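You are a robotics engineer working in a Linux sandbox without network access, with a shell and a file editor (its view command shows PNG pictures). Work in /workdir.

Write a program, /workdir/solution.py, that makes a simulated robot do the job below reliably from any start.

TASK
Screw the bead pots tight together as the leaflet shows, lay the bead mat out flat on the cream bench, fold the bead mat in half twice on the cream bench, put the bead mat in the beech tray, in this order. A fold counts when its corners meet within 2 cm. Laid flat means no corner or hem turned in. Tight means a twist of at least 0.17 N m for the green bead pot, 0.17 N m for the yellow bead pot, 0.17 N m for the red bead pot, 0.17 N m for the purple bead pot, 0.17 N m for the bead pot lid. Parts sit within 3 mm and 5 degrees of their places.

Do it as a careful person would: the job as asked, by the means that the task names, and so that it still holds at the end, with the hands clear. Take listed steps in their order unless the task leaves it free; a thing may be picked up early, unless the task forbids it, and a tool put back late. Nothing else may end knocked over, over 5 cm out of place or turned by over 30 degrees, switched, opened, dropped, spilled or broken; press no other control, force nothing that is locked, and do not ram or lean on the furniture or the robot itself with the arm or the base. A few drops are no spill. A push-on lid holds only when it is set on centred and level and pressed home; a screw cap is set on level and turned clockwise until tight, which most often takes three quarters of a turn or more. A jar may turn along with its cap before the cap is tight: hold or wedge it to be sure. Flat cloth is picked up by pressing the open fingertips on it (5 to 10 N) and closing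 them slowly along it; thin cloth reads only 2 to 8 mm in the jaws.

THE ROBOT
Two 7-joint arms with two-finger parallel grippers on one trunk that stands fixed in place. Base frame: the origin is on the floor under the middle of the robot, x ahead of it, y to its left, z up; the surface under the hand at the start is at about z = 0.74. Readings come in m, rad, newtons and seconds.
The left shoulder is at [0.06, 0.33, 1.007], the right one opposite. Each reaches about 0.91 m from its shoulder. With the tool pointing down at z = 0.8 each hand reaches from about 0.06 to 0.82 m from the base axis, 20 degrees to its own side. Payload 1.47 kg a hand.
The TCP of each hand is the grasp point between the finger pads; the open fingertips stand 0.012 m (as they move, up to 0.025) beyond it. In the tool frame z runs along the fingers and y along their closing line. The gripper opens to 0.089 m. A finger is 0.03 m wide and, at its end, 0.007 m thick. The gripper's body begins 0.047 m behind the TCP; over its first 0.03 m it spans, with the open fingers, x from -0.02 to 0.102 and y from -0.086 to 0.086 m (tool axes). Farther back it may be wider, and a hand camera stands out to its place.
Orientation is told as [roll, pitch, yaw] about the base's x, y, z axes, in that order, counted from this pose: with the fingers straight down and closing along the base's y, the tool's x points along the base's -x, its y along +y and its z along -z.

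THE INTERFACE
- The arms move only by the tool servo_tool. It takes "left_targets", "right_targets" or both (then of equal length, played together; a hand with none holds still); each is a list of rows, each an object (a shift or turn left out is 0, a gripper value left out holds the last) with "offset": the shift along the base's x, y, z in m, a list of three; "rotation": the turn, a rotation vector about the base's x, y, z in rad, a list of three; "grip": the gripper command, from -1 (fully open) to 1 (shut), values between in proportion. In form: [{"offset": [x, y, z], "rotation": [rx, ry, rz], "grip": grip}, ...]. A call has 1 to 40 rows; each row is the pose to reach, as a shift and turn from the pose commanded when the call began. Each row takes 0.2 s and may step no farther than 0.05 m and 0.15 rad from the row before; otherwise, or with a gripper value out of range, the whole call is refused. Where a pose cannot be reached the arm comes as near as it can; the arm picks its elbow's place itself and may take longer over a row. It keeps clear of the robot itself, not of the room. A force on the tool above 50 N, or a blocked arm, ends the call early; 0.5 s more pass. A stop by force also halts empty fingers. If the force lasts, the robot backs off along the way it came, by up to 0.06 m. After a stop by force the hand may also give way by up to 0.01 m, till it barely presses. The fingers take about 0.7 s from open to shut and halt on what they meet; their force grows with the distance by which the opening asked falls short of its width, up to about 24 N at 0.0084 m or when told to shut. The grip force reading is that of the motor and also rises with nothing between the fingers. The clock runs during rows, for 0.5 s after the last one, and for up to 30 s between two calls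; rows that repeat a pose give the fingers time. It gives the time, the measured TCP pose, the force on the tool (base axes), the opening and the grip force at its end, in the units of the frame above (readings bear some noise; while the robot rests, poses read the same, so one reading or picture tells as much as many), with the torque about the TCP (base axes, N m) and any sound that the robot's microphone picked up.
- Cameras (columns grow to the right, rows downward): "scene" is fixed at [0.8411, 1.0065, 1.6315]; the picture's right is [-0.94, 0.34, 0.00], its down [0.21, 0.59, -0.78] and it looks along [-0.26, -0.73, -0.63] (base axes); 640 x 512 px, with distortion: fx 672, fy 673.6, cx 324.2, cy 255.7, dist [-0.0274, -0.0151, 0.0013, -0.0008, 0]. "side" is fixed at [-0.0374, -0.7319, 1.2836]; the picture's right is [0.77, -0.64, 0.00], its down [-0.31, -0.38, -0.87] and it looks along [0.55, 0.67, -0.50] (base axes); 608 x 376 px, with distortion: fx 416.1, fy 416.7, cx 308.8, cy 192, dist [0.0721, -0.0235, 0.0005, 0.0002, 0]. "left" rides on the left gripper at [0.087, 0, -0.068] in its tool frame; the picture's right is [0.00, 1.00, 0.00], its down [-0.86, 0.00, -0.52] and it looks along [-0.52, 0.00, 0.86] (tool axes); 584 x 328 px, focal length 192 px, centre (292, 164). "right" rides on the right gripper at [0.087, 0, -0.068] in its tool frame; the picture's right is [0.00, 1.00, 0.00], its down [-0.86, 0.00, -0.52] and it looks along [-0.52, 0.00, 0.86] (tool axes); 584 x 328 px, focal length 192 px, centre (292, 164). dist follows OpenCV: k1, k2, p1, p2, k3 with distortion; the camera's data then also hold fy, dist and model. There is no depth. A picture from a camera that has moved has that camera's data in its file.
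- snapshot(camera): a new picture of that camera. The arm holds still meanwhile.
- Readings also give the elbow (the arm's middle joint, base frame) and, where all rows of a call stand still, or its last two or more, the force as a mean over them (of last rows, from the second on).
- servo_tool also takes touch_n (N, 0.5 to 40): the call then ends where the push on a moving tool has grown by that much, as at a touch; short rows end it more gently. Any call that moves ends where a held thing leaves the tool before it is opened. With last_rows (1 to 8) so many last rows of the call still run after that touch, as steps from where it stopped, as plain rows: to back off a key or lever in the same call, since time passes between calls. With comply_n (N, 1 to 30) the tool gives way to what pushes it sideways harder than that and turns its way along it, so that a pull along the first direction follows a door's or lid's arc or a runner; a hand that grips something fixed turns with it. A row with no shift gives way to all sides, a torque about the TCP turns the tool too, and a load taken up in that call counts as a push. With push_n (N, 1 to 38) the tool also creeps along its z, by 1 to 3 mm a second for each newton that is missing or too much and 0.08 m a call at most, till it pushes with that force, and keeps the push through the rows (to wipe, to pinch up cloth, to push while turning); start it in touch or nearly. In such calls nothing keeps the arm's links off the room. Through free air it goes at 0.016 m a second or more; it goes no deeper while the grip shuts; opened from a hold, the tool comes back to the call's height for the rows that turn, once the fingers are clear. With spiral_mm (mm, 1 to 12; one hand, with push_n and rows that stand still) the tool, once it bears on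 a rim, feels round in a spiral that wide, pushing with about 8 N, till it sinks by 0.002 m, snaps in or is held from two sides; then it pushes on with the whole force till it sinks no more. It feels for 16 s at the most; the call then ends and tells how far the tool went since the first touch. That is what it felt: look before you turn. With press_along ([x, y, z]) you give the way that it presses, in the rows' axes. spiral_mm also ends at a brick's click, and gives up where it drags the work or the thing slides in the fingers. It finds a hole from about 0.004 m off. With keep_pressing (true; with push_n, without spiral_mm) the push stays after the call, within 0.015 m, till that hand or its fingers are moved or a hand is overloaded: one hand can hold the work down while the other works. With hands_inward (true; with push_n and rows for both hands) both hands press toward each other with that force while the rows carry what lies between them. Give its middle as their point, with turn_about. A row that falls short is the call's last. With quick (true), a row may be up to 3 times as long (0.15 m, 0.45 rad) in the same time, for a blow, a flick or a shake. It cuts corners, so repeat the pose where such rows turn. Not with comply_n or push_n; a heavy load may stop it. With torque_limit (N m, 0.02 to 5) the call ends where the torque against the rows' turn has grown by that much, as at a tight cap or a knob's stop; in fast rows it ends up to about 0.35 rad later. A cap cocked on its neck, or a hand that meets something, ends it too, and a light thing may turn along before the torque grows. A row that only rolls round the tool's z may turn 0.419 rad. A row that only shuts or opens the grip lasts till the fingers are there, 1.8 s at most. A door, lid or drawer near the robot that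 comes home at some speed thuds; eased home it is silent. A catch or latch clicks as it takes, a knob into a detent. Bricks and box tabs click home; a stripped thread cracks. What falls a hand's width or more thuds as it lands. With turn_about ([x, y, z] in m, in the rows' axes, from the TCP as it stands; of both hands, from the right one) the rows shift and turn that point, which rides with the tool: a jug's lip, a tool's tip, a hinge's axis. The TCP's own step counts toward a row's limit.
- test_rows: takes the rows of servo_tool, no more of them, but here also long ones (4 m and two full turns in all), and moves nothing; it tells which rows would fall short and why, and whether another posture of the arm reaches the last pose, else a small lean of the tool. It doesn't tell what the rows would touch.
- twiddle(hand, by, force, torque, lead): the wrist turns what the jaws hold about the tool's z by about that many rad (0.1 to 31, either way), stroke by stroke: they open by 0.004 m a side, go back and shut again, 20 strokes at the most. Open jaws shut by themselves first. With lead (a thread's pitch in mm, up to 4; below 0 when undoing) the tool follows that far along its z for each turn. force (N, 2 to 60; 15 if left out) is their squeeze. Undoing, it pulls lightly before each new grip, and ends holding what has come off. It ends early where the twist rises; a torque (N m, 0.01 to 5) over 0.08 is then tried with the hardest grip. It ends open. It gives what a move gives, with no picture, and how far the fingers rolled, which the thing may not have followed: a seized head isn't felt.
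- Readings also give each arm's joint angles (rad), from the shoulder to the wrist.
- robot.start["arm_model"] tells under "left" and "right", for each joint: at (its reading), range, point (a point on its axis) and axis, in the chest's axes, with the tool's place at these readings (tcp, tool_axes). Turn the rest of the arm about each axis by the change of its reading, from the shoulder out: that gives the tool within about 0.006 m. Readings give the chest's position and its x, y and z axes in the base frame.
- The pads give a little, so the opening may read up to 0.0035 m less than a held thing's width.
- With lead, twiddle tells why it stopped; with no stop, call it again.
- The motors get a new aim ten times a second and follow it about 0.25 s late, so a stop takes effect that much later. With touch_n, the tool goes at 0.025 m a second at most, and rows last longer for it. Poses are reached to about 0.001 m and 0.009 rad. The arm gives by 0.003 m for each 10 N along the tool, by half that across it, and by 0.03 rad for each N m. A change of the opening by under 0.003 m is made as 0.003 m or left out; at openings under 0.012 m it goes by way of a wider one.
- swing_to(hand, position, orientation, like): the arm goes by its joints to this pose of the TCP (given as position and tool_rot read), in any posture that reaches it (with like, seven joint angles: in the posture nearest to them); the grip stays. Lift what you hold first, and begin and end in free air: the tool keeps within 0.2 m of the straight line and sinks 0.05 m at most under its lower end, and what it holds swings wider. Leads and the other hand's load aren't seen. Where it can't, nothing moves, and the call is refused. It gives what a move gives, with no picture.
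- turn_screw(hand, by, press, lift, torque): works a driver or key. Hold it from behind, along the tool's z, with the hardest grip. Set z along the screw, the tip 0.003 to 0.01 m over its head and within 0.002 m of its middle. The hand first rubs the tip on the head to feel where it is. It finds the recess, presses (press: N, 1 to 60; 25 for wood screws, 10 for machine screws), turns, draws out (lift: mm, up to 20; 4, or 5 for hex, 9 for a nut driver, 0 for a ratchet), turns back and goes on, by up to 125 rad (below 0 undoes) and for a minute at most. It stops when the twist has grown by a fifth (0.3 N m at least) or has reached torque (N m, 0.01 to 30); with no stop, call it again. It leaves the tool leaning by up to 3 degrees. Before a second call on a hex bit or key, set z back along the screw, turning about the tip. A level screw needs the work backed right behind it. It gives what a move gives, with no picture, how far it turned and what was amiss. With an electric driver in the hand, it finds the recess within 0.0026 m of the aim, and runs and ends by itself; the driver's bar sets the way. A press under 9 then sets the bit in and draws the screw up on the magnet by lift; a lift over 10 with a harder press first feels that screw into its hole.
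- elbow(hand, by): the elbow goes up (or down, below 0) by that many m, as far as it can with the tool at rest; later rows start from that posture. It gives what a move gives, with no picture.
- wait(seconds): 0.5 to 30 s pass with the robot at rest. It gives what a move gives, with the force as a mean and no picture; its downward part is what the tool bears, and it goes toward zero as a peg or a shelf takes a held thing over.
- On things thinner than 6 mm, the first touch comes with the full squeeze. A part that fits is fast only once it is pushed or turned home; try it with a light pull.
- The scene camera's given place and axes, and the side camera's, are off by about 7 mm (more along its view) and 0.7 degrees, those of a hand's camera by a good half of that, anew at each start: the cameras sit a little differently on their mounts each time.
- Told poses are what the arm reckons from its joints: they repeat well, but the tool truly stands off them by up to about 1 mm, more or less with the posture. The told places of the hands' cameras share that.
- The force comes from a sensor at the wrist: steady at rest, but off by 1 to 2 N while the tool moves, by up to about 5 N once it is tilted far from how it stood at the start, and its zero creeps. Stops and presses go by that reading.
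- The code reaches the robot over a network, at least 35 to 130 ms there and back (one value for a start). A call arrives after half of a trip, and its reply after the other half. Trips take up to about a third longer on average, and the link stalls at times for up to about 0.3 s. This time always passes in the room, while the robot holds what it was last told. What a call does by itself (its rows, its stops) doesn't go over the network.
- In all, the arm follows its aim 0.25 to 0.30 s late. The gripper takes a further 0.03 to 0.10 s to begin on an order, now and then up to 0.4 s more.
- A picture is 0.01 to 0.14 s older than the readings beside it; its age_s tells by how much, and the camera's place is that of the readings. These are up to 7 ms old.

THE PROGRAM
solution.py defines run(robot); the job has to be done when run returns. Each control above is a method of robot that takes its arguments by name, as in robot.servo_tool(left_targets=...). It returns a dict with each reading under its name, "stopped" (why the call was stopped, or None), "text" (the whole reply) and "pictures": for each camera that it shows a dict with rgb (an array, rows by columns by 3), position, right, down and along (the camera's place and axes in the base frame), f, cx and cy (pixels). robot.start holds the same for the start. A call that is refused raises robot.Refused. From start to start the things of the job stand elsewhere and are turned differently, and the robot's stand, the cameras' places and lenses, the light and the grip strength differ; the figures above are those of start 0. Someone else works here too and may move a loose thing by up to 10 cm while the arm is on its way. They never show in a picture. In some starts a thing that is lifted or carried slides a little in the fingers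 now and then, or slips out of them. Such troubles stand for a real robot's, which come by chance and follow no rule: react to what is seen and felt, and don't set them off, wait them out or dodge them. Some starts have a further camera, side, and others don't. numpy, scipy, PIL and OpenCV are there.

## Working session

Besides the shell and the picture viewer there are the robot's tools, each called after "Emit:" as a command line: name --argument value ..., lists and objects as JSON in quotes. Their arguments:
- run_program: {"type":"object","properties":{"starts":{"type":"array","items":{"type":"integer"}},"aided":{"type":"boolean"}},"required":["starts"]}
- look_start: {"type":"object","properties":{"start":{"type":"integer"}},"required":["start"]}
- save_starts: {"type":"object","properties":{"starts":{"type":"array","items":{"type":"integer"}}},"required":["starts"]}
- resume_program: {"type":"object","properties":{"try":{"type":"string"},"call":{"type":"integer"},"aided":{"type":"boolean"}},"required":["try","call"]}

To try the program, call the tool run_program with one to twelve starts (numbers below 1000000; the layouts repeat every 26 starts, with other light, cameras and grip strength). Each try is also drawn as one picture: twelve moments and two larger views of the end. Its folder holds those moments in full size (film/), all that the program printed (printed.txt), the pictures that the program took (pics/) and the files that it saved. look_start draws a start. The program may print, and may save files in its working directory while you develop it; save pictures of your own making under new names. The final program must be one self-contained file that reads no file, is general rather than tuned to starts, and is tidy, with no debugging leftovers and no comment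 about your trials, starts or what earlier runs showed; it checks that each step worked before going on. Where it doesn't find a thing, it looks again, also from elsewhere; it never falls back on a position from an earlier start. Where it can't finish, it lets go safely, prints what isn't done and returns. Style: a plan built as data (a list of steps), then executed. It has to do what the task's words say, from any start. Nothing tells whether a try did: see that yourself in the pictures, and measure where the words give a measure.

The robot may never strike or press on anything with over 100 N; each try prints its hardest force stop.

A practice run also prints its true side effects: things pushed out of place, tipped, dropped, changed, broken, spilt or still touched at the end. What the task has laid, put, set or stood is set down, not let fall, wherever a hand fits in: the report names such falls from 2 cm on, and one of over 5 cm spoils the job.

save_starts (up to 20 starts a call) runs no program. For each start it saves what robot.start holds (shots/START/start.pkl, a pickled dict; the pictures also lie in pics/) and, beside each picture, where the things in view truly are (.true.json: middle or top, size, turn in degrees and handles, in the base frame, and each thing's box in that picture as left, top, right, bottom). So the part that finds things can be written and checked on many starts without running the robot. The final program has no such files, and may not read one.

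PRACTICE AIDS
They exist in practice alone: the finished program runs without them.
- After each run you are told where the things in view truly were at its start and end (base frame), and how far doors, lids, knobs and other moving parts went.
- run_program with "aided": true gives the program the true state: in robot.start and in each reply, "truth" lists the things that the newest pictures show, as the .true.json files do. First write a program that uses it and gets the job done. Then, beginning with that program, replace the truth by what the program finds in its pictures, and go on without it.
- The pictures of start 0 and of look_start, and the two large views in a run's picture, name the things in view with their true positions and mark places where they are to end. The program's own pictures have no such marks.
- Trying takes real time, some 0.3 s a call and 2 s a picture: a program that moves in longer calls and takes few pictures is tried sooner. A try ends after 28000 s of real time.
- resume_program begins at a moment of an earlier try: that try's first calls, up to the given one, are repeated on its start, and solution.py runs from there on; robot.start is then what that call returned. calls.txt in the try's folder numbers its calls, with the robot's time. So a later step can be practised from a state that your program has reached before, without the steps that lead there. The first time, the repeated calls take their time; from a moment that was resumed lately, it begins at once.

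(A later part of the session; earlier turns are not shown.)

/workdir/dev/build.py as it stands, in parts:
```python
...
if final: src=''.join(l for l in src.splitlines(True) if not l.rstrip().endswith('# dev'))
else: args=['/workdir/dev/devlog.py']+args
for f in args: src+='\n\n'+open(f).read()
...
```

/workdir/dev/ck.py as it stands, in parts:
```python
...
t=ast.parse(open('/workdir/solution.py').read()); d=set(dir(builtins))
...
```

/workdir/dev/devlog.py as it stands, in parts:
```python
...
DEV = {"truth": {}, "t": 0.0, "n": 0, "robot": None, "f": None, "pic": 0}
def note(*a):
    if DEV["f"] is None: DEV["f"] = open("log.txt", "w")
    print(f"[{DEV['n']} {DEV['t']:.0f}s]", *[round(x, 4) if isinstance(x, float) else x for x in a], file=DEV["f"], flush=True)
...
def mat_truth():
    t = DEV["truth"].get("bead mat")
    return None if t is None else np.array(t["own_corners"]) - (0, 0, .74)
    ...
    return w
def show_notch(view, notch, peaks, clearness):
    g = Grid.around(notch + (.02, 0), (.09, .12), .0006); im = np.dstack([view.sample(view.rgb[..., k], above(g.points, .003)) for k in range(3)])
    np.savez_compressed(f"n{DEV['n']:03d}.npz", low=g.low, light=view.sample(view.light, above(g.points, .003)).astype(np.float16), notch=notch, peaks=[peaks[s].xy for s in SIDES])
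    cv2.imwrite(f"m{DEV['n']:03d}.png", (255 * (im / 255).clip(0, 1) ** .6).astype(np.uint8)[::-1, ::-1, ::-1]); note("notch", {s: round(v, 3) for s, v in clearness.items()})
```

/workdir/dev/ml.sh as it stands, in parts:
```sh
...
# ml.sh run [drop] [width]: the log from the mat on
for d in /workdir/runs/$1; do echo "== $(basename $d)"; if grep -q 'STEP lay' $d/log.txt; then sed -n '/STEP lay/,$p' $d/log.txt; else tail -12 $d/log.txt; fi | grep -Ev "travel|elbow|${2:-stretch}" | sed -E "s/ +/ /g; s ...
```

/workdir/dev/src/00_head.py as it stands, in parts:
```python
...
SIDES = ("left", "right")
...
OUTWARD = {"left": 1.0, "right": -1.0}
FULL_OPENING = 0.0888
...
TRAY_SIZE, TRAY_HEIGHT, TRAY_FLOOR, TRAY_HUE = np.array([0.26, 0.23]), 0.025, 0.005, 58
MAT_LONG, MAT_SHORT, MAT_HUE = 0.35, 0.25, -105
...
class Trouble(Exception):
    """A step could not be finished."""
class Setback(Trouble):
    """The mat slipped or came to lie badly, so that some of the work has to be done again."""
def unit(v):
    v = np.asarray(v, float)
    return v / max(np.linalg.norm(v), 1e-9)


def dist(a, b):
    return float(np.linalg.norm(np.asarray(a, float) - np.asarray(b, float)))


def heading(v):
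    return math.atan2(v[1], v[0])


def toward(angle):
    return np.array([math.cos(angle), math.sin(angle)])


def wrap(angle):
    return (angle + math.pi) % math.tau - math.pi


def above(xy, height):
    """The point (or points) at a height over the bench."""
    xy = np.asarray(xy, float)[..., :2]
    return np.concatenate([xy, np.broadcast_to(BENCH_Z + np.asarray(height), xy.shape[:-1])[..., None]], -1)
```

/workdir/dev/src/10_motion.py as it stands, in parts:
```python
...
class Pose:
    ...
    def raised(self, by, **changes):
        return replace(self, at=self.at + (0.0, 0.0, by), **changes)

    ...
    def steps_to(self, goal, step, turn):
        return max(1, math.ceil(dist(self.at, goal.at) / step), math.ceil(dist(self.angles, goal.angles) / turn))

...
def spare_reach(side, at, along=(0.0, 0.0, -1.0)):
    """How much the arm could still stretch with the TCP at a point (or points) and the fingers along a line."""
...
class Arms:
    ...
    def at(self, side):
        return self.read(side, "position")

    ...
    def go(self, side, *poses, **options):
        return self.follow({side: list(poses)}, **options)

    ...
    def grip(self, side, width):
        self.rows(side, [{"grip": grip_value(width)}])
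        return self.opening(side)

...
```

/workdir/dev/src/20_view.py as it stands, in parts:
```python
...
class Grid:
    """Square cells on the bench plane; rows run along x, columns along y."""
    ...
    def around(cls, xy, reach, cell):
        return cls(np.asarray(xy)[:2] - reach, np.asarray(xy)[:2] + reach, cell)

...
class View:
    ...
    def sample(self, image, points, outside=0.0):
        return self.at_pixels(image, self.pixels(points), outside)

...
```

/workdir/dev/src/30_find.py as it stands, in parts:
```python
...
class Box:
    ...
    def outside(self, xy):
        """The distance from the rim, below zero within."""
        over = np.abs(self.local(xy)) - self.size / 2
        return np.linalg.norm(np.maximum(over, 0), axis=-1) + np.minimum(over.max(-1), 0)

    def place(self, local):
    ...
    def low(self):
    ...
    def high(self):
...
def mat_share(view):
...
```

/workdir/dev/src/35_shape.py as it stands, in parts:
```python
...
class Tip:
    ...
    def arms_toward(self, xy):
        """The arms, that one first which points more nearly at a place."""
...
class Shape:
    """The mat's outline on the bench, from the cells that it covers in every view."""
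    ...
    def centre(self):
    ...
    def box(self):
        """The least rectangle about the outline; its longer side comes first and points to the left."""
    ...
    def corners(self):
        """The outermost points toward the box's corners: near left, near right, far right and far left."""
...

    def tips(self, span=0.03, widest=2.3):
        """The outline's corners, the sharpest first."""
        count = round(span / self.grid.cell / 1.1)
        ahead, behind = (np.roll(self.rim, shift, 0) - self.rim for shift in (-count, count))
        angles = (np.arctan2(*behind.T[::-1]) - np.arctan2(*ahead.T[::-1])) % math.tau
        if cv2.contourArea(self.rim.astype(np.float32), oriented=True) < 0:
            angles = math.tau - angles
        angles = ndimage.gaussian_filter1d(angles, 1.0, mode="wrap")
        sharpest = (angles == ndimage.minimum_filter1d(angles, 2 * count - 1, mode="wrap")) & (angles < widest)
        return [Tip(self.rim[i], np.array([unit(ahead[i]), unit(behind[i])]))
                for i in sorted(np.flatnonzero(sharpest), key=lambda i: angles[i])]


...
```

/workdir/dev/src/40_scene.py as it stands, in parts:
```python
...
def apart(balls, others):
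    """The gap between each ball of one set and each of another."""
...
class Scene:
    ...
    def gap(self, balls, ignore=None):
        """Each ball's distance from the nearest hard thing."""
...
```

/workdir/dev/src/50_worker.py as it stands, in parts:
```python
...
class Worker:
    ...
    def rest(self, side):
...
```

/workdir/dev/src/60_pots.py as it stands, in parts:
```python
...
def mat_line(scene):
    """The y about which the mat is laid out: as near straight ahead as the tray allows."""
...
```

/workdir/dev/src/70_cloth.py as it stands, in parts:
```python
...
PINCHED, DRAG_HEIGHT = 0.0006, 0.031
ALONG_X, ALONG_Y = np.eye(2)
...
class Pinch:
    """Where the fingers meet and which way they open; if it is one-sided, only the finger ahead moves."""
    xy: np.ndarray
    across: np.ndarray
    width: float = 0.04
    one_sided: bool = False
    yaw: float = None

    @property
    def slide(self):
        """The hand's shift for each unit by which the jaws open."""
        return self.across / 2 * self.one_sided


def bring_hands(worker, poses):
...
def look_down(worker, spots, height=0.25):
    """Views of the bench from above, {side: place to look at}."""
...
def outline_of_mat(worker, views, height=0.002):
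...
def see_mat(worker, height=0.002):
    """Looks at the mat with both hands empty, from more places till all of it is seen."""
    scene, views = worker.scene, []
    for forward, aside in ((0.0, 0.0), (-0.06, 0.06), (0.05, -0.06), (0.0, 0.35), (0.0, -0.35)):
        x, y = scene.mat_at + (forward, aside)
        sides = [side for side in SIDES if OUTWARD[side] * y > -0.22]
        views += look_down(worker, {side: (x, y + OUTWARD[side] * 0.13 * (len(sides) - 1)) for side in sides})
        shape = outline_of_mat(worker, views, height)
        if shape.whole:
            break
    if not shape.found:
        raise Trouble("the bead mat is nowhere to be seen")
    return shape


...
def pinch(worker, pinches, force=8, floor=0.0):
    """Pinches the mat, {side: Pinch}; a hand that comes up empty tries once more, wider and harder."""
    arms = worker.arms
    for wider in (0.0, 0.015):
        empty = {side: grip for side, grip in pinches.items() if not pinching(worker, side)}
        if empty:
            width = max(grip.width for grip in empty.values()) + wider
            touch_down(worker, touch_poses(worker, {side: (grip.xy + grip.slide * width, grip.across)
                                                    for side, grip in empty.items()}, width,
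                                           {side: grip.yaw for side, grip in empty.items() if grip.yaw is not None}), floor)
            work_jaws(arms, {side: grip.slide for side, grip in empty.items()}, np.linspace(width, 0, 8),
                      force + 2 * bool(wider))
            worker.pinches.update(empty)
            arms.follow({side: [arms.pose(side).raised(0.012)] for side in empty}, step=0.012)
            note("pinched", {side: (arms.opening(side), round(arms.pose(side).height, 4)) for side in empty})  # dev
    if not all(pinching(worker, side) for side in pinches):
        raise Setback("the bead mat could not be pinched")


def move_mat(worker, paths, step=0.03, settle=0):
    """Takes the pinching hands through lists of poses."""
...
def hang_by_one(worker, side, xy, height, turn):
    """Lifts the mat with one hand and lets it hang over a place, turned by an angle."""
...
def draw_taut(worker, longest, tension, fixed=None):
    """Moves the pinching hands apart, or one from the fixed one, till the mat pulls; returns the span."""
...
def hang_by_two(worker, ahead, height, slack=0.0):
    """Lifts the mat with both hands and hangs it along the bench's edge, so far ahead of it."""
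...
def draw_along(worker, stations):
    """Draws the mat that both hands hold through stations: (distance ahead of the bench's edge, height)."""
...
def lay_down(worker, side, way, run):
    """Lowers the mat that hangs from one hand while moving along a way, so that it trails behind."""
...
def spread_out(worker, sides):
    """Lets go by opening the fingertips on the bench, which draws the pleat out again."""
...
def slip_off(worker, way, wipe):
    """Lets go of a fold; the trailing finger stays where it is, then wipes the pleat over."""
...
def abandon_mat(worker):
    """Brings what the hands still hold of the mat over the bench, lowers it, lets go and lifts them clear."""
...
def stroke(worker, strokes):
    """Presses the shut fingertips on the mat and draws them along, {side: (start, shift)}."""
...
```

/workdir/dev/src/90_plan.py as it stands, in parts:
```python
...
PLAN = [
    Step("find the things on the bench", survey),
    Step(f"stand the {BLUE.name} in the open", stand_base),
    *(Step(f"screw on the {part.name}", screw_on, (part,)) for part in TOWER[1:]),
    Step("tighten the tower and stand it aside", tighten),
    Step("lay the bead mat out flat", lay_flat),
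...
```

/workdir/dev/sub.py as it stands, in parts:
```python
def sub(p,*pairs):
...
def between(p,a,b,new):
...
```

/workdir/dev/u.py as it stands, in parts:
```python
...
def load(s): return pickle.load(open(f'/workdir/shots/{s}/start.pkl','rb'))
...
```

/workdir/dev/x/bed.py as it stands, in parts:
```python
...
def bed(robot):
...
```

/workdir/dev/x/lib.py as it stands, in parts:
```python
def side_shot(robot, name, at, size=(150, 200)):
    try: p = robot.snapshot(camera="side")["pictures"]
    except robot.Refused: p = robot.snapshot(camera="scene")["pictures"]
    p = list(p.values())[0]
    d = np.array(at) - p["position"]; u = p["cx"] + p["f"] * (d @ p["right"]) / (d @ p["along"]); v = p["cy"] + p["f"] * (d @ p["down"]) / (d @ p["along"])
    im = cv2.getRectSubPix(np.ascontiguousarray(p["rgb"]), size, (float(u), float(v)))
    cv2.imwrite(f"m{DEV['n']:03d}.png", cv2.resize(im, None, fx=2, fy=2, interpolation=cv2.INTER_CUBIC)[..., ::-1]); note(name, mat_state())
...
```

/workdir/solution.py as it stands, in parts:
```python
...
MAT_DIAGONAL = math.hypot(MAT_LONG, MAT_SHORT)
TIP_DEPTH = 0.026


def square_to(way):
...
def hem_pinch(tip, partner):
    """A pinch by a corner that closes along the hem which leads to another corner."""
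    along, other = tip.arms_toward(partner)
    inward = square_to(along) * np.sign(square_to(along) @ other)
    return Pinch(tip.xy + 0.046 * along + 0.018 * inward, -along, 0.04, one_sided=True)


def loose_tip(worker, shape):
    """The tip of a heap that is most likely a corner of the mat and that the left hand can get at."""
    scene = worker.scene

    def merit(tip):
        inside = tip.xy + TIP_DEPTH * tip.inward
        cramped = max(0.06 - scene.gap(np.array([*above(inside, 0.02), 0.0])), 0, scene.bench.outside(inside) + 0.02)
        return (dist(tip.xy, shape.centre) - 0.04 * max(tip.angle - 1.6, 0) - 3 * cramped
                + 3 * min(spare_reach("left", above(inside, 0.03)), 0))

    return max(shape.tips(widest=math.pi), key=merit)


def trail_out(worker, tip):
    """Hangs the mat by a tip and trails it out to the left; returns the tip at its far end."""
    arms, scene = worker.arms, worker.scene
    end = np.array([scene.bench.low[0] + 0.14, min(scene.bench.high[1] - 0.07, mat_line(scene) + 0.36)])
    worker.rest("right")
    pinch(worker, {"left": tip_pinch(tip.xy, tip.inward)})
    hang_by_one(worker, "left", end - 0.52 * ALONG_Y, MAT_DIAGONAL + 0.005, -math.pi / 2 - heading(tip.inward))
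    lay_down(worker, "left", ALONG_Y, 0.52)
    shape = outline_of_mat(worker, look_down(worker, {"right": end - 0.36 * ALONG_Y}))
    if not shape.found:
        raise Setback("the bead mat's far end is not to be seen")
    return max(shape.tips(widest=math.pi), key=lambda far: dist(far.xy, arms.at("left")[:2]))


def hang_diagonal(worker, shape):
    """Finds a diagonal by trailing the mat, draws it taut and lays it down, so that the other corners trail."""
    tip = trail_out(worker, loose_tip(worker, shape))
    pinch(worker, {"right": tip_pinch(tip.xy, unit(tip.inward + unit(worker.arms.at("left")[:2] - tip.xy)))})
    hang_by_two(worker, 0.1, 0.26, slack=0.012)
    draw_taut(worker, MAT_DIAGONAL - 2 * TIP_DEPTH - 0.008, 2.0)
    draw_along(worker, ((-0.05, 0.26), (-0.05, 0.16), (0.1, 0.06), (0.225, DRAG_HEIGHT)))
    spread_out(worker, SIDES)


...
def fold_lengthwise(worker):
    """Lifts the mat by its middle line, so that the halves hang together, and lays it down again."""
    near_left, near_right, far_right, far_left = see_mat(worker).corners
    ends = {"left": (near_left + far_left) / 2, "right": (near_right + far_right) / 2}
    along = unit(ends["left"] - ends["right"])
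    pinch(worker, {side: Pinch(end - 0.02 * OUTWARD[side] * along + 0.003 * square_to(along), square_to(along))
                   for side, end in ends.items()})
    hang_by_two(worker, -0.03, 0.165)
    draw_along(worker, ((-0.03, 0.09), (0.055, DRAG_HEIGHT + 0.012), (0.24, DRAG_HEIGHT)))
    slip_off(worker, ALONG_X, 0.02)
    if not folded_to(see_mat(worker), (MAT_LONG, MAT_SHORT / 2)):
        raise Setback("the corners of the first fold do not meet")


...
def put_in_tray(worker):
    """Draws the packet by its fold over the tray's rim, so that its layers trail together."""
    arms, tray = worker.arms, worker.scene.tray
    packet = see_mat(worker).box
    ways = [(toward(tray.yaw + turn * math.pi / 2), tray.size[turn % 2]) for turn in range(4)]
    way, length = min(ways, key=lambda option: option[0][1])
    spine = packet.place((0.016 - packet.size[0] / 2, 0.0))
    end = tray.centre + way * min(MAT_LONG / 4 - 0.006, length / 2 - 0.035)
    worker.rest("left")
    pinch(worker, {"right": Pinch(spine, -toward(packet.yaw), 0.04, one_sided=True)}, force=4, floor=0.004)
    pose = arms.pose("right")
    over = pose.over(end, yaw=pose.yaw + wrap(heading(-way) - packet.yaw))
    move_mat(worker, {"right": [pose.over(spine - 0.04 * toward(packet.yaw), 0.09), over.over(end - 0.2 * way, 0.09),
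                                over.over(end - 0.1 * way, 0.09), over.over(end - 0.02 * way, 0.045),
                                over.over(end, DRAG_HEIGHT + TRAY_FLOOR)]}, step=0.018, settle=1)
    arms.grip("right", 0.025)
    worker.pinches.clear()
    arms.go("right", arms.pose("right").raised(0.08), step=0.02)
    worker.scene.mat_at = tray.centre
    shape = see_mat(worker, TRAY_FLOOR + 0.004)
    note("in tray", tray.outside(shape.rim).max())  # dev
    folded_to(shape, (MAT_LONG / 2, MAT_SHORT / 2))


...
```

```bash
cd /workdir/dev; cp -r src /tmp/src_044; cat sub.py ck.py; sed -i 's/\blet_go(/release(/g' src/70_cloth.py; grep -n "^def \|^class " src/*.py | sed -E 's/.*:(def|class) ([A-Za-z_]+).*/\2/' | sort | uniq -d
cat > src/80_mat.py <<'E'
# ---------------------------------------------------------------- laying the mat flat

MAT_DIAGONAL = math.hypot(MAT_LONG, MAT_SHORT)
TIP_DEPTH = 0.026


def square_to(way):
    return np.array([-way[1], way[0]])


def tip_pinch(xy, inward):
    return Pinch(xy + TIP_DEPTH * inward, square_to(inward), 0.044)


def hem_pinch(tip, partner):
    """A pinch by a corner that closes along the hem which leads to another corner."""
    arm, other = tip.arms_toward(partner)
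    along = unit(partner - tip.xy)
    inward = square_to(along) * np.sign(square_to(along) @ other)
    along = arm if abs(arm @ inward) < 0.2 else along
    return Pinch(tip.xy + 0.046 * along + 0.018 * inward, -along, 0.04, one_sided=True)


def loose_tip(worker, shape):
    """The tip of a heap that is most likely a corner of the mat and that the left hand can get at."""
    scene = worker.scene

    def merit(tip):
        inside = tip.xy + TIP_DEPTH * tip.inward
        cramped = max(0.06 - scene.gap(np.array([*above(inside, 0.02), 0.0])), 0, scene.bench.outside(inside) + 0.02)
        trails = tip.angle < 2.0 and tip.inward @ worker.trailing < -0.6
        return (dist(tip.xy, shape.centre) - 0.04 * max(tip.angle - 1.6, 0) + 0.12 * trails - 3 * cramped
                + 3 * min(spare_reach("left", above(inside, 0.03)), 0))

    return max(shape.tips(widest=math.pi), key=merit)


def trail_out(worker, tip):
    """Hangs the mat by a tip and trails it out to the left; returns the tip at its far end."""
    arms, scene = worker.arms, worker.scene
    end = np.array([scene.bench.low[0] + 0.14, min(scene.bench.high[1] - 0.07, mat_line(scene) + 0.36)])
    worker.rest("right")
    pinch(worker, {"left": tip_pinch(tip.xy, tip.inward)})
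    hang_by_one(worker, "left", end - 0.52 * ALONG_Y, MAT_DIAGONAL + 0.005, -math.pi / 2 - heading(tip.inward))
    lay_down(worker, "left", ALONG_Y, 0.52)
    shape = outline_of_mat(worker, look_down(worker, {"right": end - 0.36 * ALONG_Y}))
    if not shape.found:
        raise Setback("the bead mat's far end is not to be seen")
    return max(shape.tips(widest=math.pi), key=lambda far: dist(far.xy, arms.at("left")[:2]))


def hang_diagonal(worker, shape):
    """Finds a diagonal by trailing the mat, draws it taut and lays it down, so that the other corners trail."""
    tip = trail_out(worker, loose_tip(worker, shape))
    pinch(worker, {"right": tip_pinch(tip.xy, unit(tip.inward + unit(worker.arms.at("left")[:2] - tip.xy)))})
    hang_by_two(worker, 0.1, 0.26, slack=0.012)
    draw_taut(worker, MAT_DIAGONAL - 2 * TIP_DEPTH - 0.008, 2.0)
    draw_along(worker, ((-0.05, 0.26), (-0.05, 0.16), (0.1, 0.06), (0.225, DRAG_HEIGHT)))
    spread_out(worker, SIDES)


def hem_flaw(hem):
    """How unlike a long hem that lies straight the line between two tips is."""
    left, right = hem
    bends = [math.acos(min(tip.arms_toward(other.xy)[0] @ unit(other.xy - tip.xy), 1)) for tip, other in (hem, hem[::-1])]
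    return (sum(bends) + 0.7 * sum(abs(tip.angle - math.pi / 2) for tip in hem)
            + 15 * abs(dist(left.xy, right.xy) - MAT_LONG + 0.005))


def crossing(hem, other):
    """Where two hems cross, well away from their ends; or None."""
    a, b, c, d = (tip.xy for tip in (*hem, *other))
    shares = np.linalg.lstsq(np.array([b - a, c - d]).T, c - a, rcond=None)[0]
    return a + shares[0] * (b - a) if np.abs(shares - 0.5).max() < 0.42 else None


def hem_shows(view, hem, notch):
    """How clearly a hem shows, near a notch in the outline, as a dark line on the layer under it."""
    way, cell = unit(hem[0].xy - hem[1].xy), 0.0006
    along, across = np.meshgrid(np.arange(-0.1, 0.1, cell), np.arange(-0.016, 0.016, cell), indexing="ij")
    points = above(notch + along[..., None] * way + across[..., None] * square_to(way), 0.003)
    on_mat = ndimage.minimum_filter(view.sample(mat_share(view) * view.clear, points) > 0.6, 15)
    lines = on_mat * ndimage.gaussian_filter(view.sample(view.light, points), (2, 1.6), order=(0, 2))
    best = np.zeros(lines.shape[1])
    for row in lines[::5]:
        best = ndimage.maximum_filter1d(best, 3) + row
    note("shows", round(best.max(), 3), hem[0].xy.round(2), hem[1].xy.round(2))  # dev
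    return best.max()


def free_hem(worker, shape):
    """Two corners, the left one first, with a long hem between them that nothing lies on; or None."""
    def flaw(hem):
        return hem_flaw(hem) + 0.8 * (worker.trailing @ (hem[0].xy + hem[1].xy - 2 * shape.centre) < 0)

    hems = sorted(itertools.combinations(sorted(shape.tips(), key=lambda tip: -tip.xy[1]), 2), key=flaw)
    note("hems", [(round(float(flaw(hem)), 2), (hem[0].xy * 100).round().tolist(), (hem[1].xy * 100).round().tolist()) for hem in hems[:2]])  # dev
    if not hems or flaw(hems[0]) > 2.0:
        return None
    for rival in hems[1:]:
        notch = crossing(hems[0], rival)
        if notch is not None and hem_flaw(rival) < 2.6:
            view = look_down(worker, {"left" if notch[1] > 0 else "right": notch}, 0.085)[0]
            show_notch(view, notch)  # dev
            return max((hems[0], rival), key=lambda hem: hem_shows(view, hem, notch))
    return hems[0]


def lay_by_hem(worker, shape, hem):
    """Hangs the mat by a long hem and lays it out with that hem leading."""
    left, right = hem
    near = square_to(left.xy - right.xy) @ (shape.centre - right.xy) < 0
    pinch(worker, {"left": hem_pinch(left, right.xy), "right": hem_pinch(right, left.xy)})
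    hang_by_two(worker, 0.29 if near else 0.1, 0.27, slack=0.012)
    draw_taut(worker, MAT_LONG - 0.06, 1.2)
    draw_along(worker, ((0.29, 0.235), (0.21, 0.2), (0.07, DRAG_HEIGHT + 0.012), (0.045, DRAG_HEIGHT)) if near else
               ((0.0, 0.27), (0.0, 0.17), (0.17, DRAG_HEIGHT + 0.012), (0.3, DRAG_HEIGHT)))
    spread_out(worker, SIDES)


def smooth(worker, shape):
    """Strokes the two corners of the shorter diagonal apart."""
    left, right = min(shape.corners[[[0, 2], [3, 1]]], key=lambda ends: dist(*ends))
    way, lack = unit(left - right), max(MAT_DIAGONAL - dist(left, right), 0)
    stroke(worker, {side: (corner - 0.022 * OUTWARD[side] * way, OUTWARD[side] * (0.03 + lack / 2) * way)
                    for side, corner in zip(SIDES, (left, right))})


def shortfall(shape):
    """By how much the outline's worst side falls short of the mat's, or strays from a straight line."""
    short = np.tile((MAT_LONG, MAT_SHORT), 2) - shape.sides
    note("flat?", round(shape.share, 3), (short * 1000).round(), round(shape.dents * 1000), shape.squared)  # dev
    return max(short.max(), shape.dents)


def lay_flat(worker):
    """Hangs the mat by a diagonal, then by its long hems, and smooths it, till all of it lies open."""
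    moves, share = [], 0.0
    for _ in range(LAYING_MOVES):
        shape = see_mat(worker)
        gained, share = shape.share > share + 0.06, shape.share
        strokes = len(list(itertools.takewhile(lambda move: move is smooth, reversed(moves))))
        on_bench = worker.scene.bench.outside(shape.rim).max() < 0
        if shortfall(shape) < (0.009 if strokes < 2 else 0.015) and shape.squared and share > 0.95 and on_bench:
            return
        hopeful = share > 0.65 or moves[-1:] == [hang_diagonal] or (moves and gained)
        if share > (0.8 if shape.squared else 0.9) and strokes < 3 and on_bench:
            move, arguments = smooth, ()
        elif hopeful and moves[-4:] != [lay_by_hem] * 4 and (hem := free_hem(worker, shape)):
            move, arguments = lay_by_hem, (hem,)
        else:
            move, arguments = hang_diagonal, ()
        moves.append(move)
        note("ACT", move.__name__.split("_")[-1])  # dev
        try:
            move(worker, shape, *arguments)
        except Setback:
            note("setback")  # dev
            abandon_mat(worker)
    raise Trouble("the bead mat would not lie flat")


# ---------------------------------------------------------------- folding the mat and putting it away

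def check_fold(shape, size):
    """Layers that miss each other make the outline larger than the packet, or dent it."""
    over = shape.box.size - size
    note("folded?", (over * 1000).round(1), round(shape.share, 3), round(shape.dents * 1000), "GAP", gaps())  # dev
    if over.max() > 0.016 or over.min() < -0.022 or shape.dents > 0.016:
        raise Setback("the corners of the fold do not meet")


def fold_lengthwise(worker):
    """Lifts the mat by its middle line, so that the halves hang together, and lays it down again."""
    near_left, near_right, far_right, far_left = see_mat(worker).corners
    ends = {"left": (near_left + far_left) / 2, "right": (near_right + far_right) / 2}
    along = unit(ends["left"] - ends["right"])
    pinch(worker, {side: Pinch(end - 0.02 * OUTWARD[side] * along + 0.003 * square_to(along), square_to(along))
                   for side, end in ends.items()})
    hang_by_two(worker, -0.03, 0.165)
    draw_along(worker, ((-0.03, 0.09), (0.055, DRAG_HEIGHT + 0.012), (0.24, DRAG_HEIGHT)))
    slip_off(worker, ALONG_X, 0.02)
    worker.trailing = unit(ALONG_Y - ALONG_X)
    check_fold(see_mat(worker), (MAT_LONG, MAT_SHORT / 2))


def fold_across(worker):
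    """Gathers the strip's middle into an arch of both layers, lifts it and lays it with the fold toward the tray."""
    scene = worker.scene
    strip = see_mat(worker).box
    end = np.array([np.clip(scene.tray.centre[0], *scene.bench.low[0] + np.array([0.13, 0.25])), mat_line(scene) - 0.05])
    worker.rest("right")
    pinch(worker, {"left": Pinch(strip.place((0.003, -0.008)), toward(strip.yaw), 0.085)}, force=12)
    hang_by_one(worker, "left", end + 0.3 * ALONG_Y, MAT_LONG / 2 + 0.01, math.pi / 2 - strip.yaw)
    lay_down(worker, "left", -ALONG_Y, 0.3)
    slip_off(worker, -ALONG_Y, 0.045)
    check_fold(see_mat(worker), (MAT_LONG / 2, MAT_SHORT / 2))


def put_in_tray(worker):
    """Draws the packet by its fold over the tray's rim, so that its layers trail together."""
    arms, tray = worker.arms, worker.scene.tray
    packet = see_mat(worker).box
    ways = [(toward(tray.yaw + turn * math.pi / 2), tray.size[turn % 2]) for turn in range(4)]
    way, length = min(ways, key=lambda option: option[0][1])
    spine = packet.place((0.016 - packet.size[0] / 2, 0.0))
    end = tray.centre + way * min(MAT_LONG / 4 - 0.006, length / 2 - 0.035)
    worker.rest("left")
    pinch(worker, {"right": Pinch(spine, -toward(packet.yaw), 0.04, one_sided=True)}, force=4, floor=0.004)
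    pose = arms.pose("right")
    over = pose.over(end, yaw=pose.yaw + wrap(heading(-way) - packet.yaw))
    move_mat(worker, {"right": [pose.over(spine - 0.04 * toward(packet.yaw), 0.09), over.over(end - 0.2 * way, 0.09),
                                over.over(end - 0.1 * way, 0.09), over.over(end - 0.02 * way, 0.045),
                                over.over(end, DRAG_HEIGHT + TRAY_FLOOR)]}, step=0.018, settle=1)
    arms.grip("right", 0.025)
    worker.pinches.clear()
    arms.go("right", arms.pose("right").raised(0.08), step=0.02)
    worker.scene.mat_at = tray.centre
    shape = see_mat(worker, TRAY_FLOOR + 0.004)
    note("in tray", tray.outside(shape.rim).max())  # dev
    check_fold(shape, (MAT_LONG / 2, MAT_SHORT / 2))


E
python3 - <<'E'
from sub import *
sub('src/80_mat.py',('TIP_DEPTH = 0.026\n','TIP_DEPTH = 0.026\nLAYING_MOVES = 24\n'))
sub('src/10_motion.py',('''        return max(1, math.ceil(dist(self.at, goal.at) / step), math.ceil(dist(self.angles, goal.angles) / turn))''',
'''        skew = math.sqrt(1 + max(abs(math.sin(pose.pitch)) for pose in (self, goal)) * (self.roll != goal.roll))
        return max(1, math.ceil(dist(self.at, goal.at) / step), math.ceil(skew * dist(self.angles, goal.angles) / turn))'''))
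sub('src/35_shape.py',('''    def tips(self''','''    @property
    def squared(self):
        """Whether all four corners are sharp, as they are when none is turned in."""
        return all(any(dist(tip.xy, corner) < 0.01 for tip in self.tips(widest=1.95)) for corner in self.corners)

    def tips(self'''))
sub('src/70_cloth.py',('''            width = max(grip.width for grip in empty.values()) + wider''','''            width = min(max(grip.width for grip in empty.values()) + wider, FULL_OPENING)'''),
('np.linspace(width, 0, 8),','np.linspace(width, 0, 8 + 4 * (width > 0.06)),'))
between('devlog.py','def show_notch','def side_shot','''def show_notch(view, notch):
    g = Grid.around(notch, (.18, .24), .0012); g2 = Grid.around(notch, (.09, .12), .0006); L = view.sample(view.light, above(g2.points, .003))
    im = np.clip(128 + (ndimage.gaussian_filter(L, 1) - ndimage.gaussian_filter(L, 8)) * 1200, 0, 255).astype(np.uint8)
    cv2.imwrite(f"m{DEV['n']:03d}.png", np.dstack([im] * 3)[::-1, ::-1])
def gaps():
    c = mat_truth()
    if c is None: return None
    D = [[dist(a, b) for b in c] for a in c]
    return round(1000 * (max(D[0][3], D[1][2]) if D[0][1] > .25 and D[2][3] > .25 else np.max(D)))
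''')
E
cat > x/b3.py <<'E'
def MAIN(robot):
    global LAYING_MOVES
    w = bed(robot); LAYING_MOVES = 9
    steps = PLAN[[s.action for s in PLAN].index(lay_flat):]
    for attempt in range(3):
        try:
            for step in steps:
                note("STEP", step.words); step.action(w, *step.arguments)
            return
        except Setback as e:
            note("setback", e); abandon_mat(w)
            if DEV["t"] > 560: return
E
sed -i '/^def gaps/,+1d' x/f.py; python3 build.py x/lib.py x/bed.py x/b3.py; python3 ck.py; grep -n "def show_notch" -A12 devlog.py | tail -4 | cut -c1-80
```

```text
def sub(p,*pairs):
    p='/workdir/dev/src/'+p; s=open(p).read()
    for a,b in pairs:
        assert s.count(a)==1,(p,a,s.count(a))
        s=s.replace(a,b)
    open(p,'w').write(s)
def between(p,a,b,new):
    p='/workdir/dev/src/'+p; s=open(p).read(); i=s.index(a); j=s.index(b,i) if b else len(s)
    open(p,'w').write(s[:i]+new+s[j:])
import ast,builtins,sys
t=ast.parse(open('/workdir/solution.py').read()); d=set(dir(builtins))
for n in ast.walk(t):
    if isinstance(n,(ast.FunctionDef,ast.ClassDef)): d.add(n.name)
    elif isinstance(n,ast.Name) and isinstance(n.ctx,ast.Store): d.add(n.id)
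    elif isinstance(n,ast.arg): d.add(n.arg)
    elif isinstance(n,ast.alias): d.add((n.asname or n.name).split('.')[0])
    elif isinstance(n,ast.ExceptHandler) and n.name: d.add(n.name)
u={n.id for n in ast.walk(t) if isinstance(n,ast.Name) and isinstance(n.ctx,ast.Load)}|{n.attr for n in ast.walk(t) if isinstance(n,ast.Attribute)}
print('undefined',{n.id for n in ast.walk(t) if isinstance(n,ast.Name)}-d)
if len(sys.argv)>1: print('unused',[n.name for n in ast.walk(t) if isinstance(n,(ast.FunctionDef,ast.ClassDef)) and n.name not in u and n.name[:2]!='__'],[x.id for n in t.body if isinstance(n,ast.Assign) for x in ast.walk(n.targets[0]) if isinstance(x,ast.Name) and x.id not in u])
undefined set()
77:def show_notch(view, notch, peaks, clearness):
78-    g = Grid.around(notch + (.02, 0), (.09, .12), .0006); im = np.dstack([vie
79-    np.savez_compressed(f"n{DEV['n']:03d}.npz", low=g.low, light=view.sample(
80-    cv2.imwrite(f"m{DEV['n']:03d}.png", (255 * (im / 255).clip(0, 1) ** .6).aTraceback (most recent call last):
  File "<stdin>", line 2, in <module>
  File "/workdir/dev/sub.py", line 2, in sub
    p='/workdir/dev/src/'+p; s=open(p).read()
                               ~~~~^^^
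FileNotFoundError: [Errno 2] No such file or directory: '/workdir/dev/src/src/80_mat.py'
```

```bash
cd /workdir/dev; python3 - <<'E'
from sub import *
sub('80_mat.py',('TIP_DEPTH = 0.026\n','TIP_DEPTH = 0.026\nLAYING_MOVES = 24\n'))
sub('10_motion.py',('''        return max(1, math.ceil(dist(self.at, goal.at) / step), math.ceil(dist(self.angles, goal.angles) / turn))''',
'''        roll, _, yaw = goal.angles - self.angles
        steepest = max(abs(math.sin(pose.pitch)) for pose in (self, goal))
        angle = math.sqrt(dist(self.angles, goal.angles) ** 2 + 2 * abs(roll * yaw) * steepest)
        return max(1, math.ceil(dist(self.at, goal.at) / step), math.ceil(angle / turn))'''))
sub('35_shape.py',('''    def tips(self''','''    @property
    def squared(self):
        """Whether all four corners are sharp, as they are when none is turned in."""
        return all(any(dist(tip.xy, corner) < 0.01 for tip in self.tips(widest=1.95)) for corner in self.corners)

    def tips(self'''))
sub('70_cloth.py',('''            width = max(grip.width for grip in empty.values()) + wider''','''            width = min(max(grip.width for grip in empty.values()) + wider, FULL_OPENING)'''),
('np.linspace(width, 0, 8),','np.linspace(width, 0, 8 + 4 * (width > 0.06)),'))
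between('../devlog.py','def show_notch','def side_shot','''def show_notch(view, notch):
    g2 = Grid.around(notch, (.09, .12), .0006); L = view.sample(view.light, above(g2.points, .003))
    im = np.clip(128 + (ndimage.gaussian_filter(L, 1) - ndimage.gaussian_filter(L, 8)) * 1200, 0, 255).astype(np.uint8)
    cv2.imwrite(f"m{DEV['n']:03d}.png", np.dstack([im] * 3)[::-1, ::-1])
def gaps():
    c = mat_truth()
    if c is None: return None
    D = [[dist(a, b) for b in c] for a in c]
    return round(1000 * (max(D[0][3], D[1][2]) if D[0][1] > .25 and D[2][3] > .25 else np.max(D)))
''')
E
python3 build.py x/lib.py x/bed.py x/b3.py; python3 ck.py
cat > t12.py <<'E'
# offline: the new policy's choices on saved outlines
import sys,glob,numpy as np
sys.path.insert(0,'/workdir'); import solution as S
S.note=lambda *a:print('   ',*a)
class V:
    def __init__(s,m): s.m=m
def shape(f):
    d=np.load(f); g=S.Grid(d['low'],d['low']+np.array(d['maps'].shape[1:])*.002-1e-6,.002)
    class W:
        def __init__(s,m): s.m=m; s.clear=(m!=255)*1.
        def sample(s,im,p): return im
    S.mat_share=lambda v:v.m/100.
    return S.Shape([W(m) for m in d['maps']],g)
if __name__=='__main__':
  for a in sys.argv[1:]:
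    r,n=a.split(':'); sh=shape(f'/workdir/runs/{r}/o{int(n):03d}.npz'); print(a); S.shortfall(sh)
    import itertools
    H=sorted(itertools.combinations(sorted(sh.tips(),key=lambda t:-t.xy[1]),2),key=S.hem_flaw)[:3]
    print('   ',[(round(S.hem_flaw(h),2),(h[0].xy*100).round().tolist(),(h[1].xy*100).round().tolist(),S.crossing(H[0],h) is not None) for h in H])
E
python3 t12.py 044_start11:87 044_start13:228 044_start10:157 044_start8:97 044_start6:121 044_start1:97 044_start13:103 044_start11:184 044_start6:186 044_start13:255 | paste - - - | sed -E 's/ +/ /g; s/\.0\b//g; s/np.float64//g' | cut -c1-230
```

```text
undefined set()
044_start11:87	 flat? 0.504 [ 12. 238. -73. 43.] 50 True	 [(0.77, [34, 7], [55, -20], False), (1.49, [48, 22], [38, -6], True), (2.49, [38, -6], [55, -20], False)]
044_start13:228	 flat? 0.597 [228. 7. -77. 24.] 35 True	 [(0.83, [65, 19], [43, -5], False), (1.23, [46, 5], [60, -23], True), (1.7, [43, -5], [60, -23], False)]
044_start10:157	 flat? 0.562 [226. 7. -66. 21.] 42 True	 [(1.07, [38, 7], [56, -20], False), (1.08, [55, 21], [37, -5], True), (1.85, [37, -5], [56, -20], False)]
044_start8:97	 flat? 0.58 [167. 59. -67. 24.] 41 True	 [(0.67, [34, 10], [49, -21], False), (1.06, [54, 21], [35, -7], True), (2.38, [54, 21], [49, -21], False)]
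044_start6:121	 flat? 0.463 [ 34. 34. -69. 228.] 22 False	 [(0.92, [51, 22], [35, -5], False), (1.96, [38, 6], [50, -21], True), (2.63, [51, 22], [38, 6], False)]
044_start1:97	 flat? 0.501 [ 28. 35. -76. 231.] 21 False	 [(0.97, [60, 21], [45, -8], False), (2.47, [60, 21], [64, -21], False), (2.52, [45, -8], [64, -21], False)]
044_start13:103	 flat? 0.522 [ 44. 12. -62. 221.] 12 False	 [(1.04, [62, 22], [43, -4], False), (1.92, [62, 22], [61, -20], False), (1.93, [43, -4], [61, -20], False)]
044_start11:184	 flat? 0.962 [ 7. 25. 13. -1.] 9 False	 [(0.62, [57, 15], [60, -19], False), (0.71, [32, 13], [38, -21], False), (1.8, [57, 15], [32, 13], False)]
044_start6:186	 flat? 0.998 [4. 2. 6. 2.] 7 True	 [(0.27, [30, 17], [30, -17], False), (0.3, [55, 17], [55, -17], False), (0.33, [30, 17], [30, -17], False)]
044_start13:255	 flat? 0.843 [20. 5. 6. 92.] 34 False	 [(0.96, [56, 16], [64, -18], False), (1.13, [41, 17], [40, -16], False), (1.8, [40, -16], [64, -18], False)]Traceback (most recent call last):
  File "<stdin>", line 16, in <module>
  File "/workdir/dev/sub.py", line 8, in between
    p='/workdir/dev/src/'+p; s=open(p).read(); i=s.index(a); j=s.index(b,i) if b else len(s)
                                                               ~~~~~~~^^^^^
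ValueError: substring not found
```

```bash
cd /workdir/dev; python3 - <<'E'
from sub import *
between('../devlog.py','def show_notch',None,'''def show_notch(view, notch):
    g2 = Grid.around(notch, (.09, .12), .0006); L = view.sample(view.light, above(g2.points, .003))
    im = np.clip(128 + (ndimage.gaussian_filter(L, 1) - ndimage.gaussian_filter(L, 8)) * 1200, 0, 255).astype(np.uint8)
    cv2.imwrite(f"m{DEV['n']:03d}.png", np.dstack([im] * 3)[::-1, ::-1])
def gaps():
    c = mat_truth()
    if c is None: return None
    D = [[dist(a, b) for b in c] for a in c]
    return round(1000 * (max(D[0][3], D[1][2]) if D[0][1] > .25 and D[2][3] > .25 else np.max(D)))
''')
sub('70_cloth.py',('''        if shape.whole:
            break''','''        if shape.whole or (shape.found and scene.bench.outside(shape.rim).max() > 0):
            break'''))
E
python3 build.py x/lib.py x/bed.py x/b3.py; python3 ck.py
cat > sm.sh <<'E'
#!/bin/bash
# one line a run: the acts and how open the mat lay before each
for d in /workdir/runs/$1; do echo "$(basename $d | sed s/start//): $(sed -n '/STEP lay/,$p' $d/log.txt | awk '/mat area/{o=$8; n=substr($1,2)} /ACT/{printf "%s:%s %s, ", n, o, substr($4,1,4)} /shows/{printf "s%s ", $4} /\] span/{printf "[%.2f] ", $4} /STEP fold.*once/{printf "%s:%s FLAT ", n, o} /folded\?/{printf "%s:GAP%s ", n, $NF} /in tray/{printf "tray%.3f ", $5} /out of reach/{printf "r "; next} /left the tool/{printf "slip "; next} /setback|Trouble|Refused|Error|!/{s=$0; sub(/^\[[0-9]+ [0-9]+s\] */,"",s); printf "<%s> ", substr(s,1,40)} /END/{t=$2} END{printf "end %s %s", o, t}')"; done
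E
```

```text
undefined set()
```

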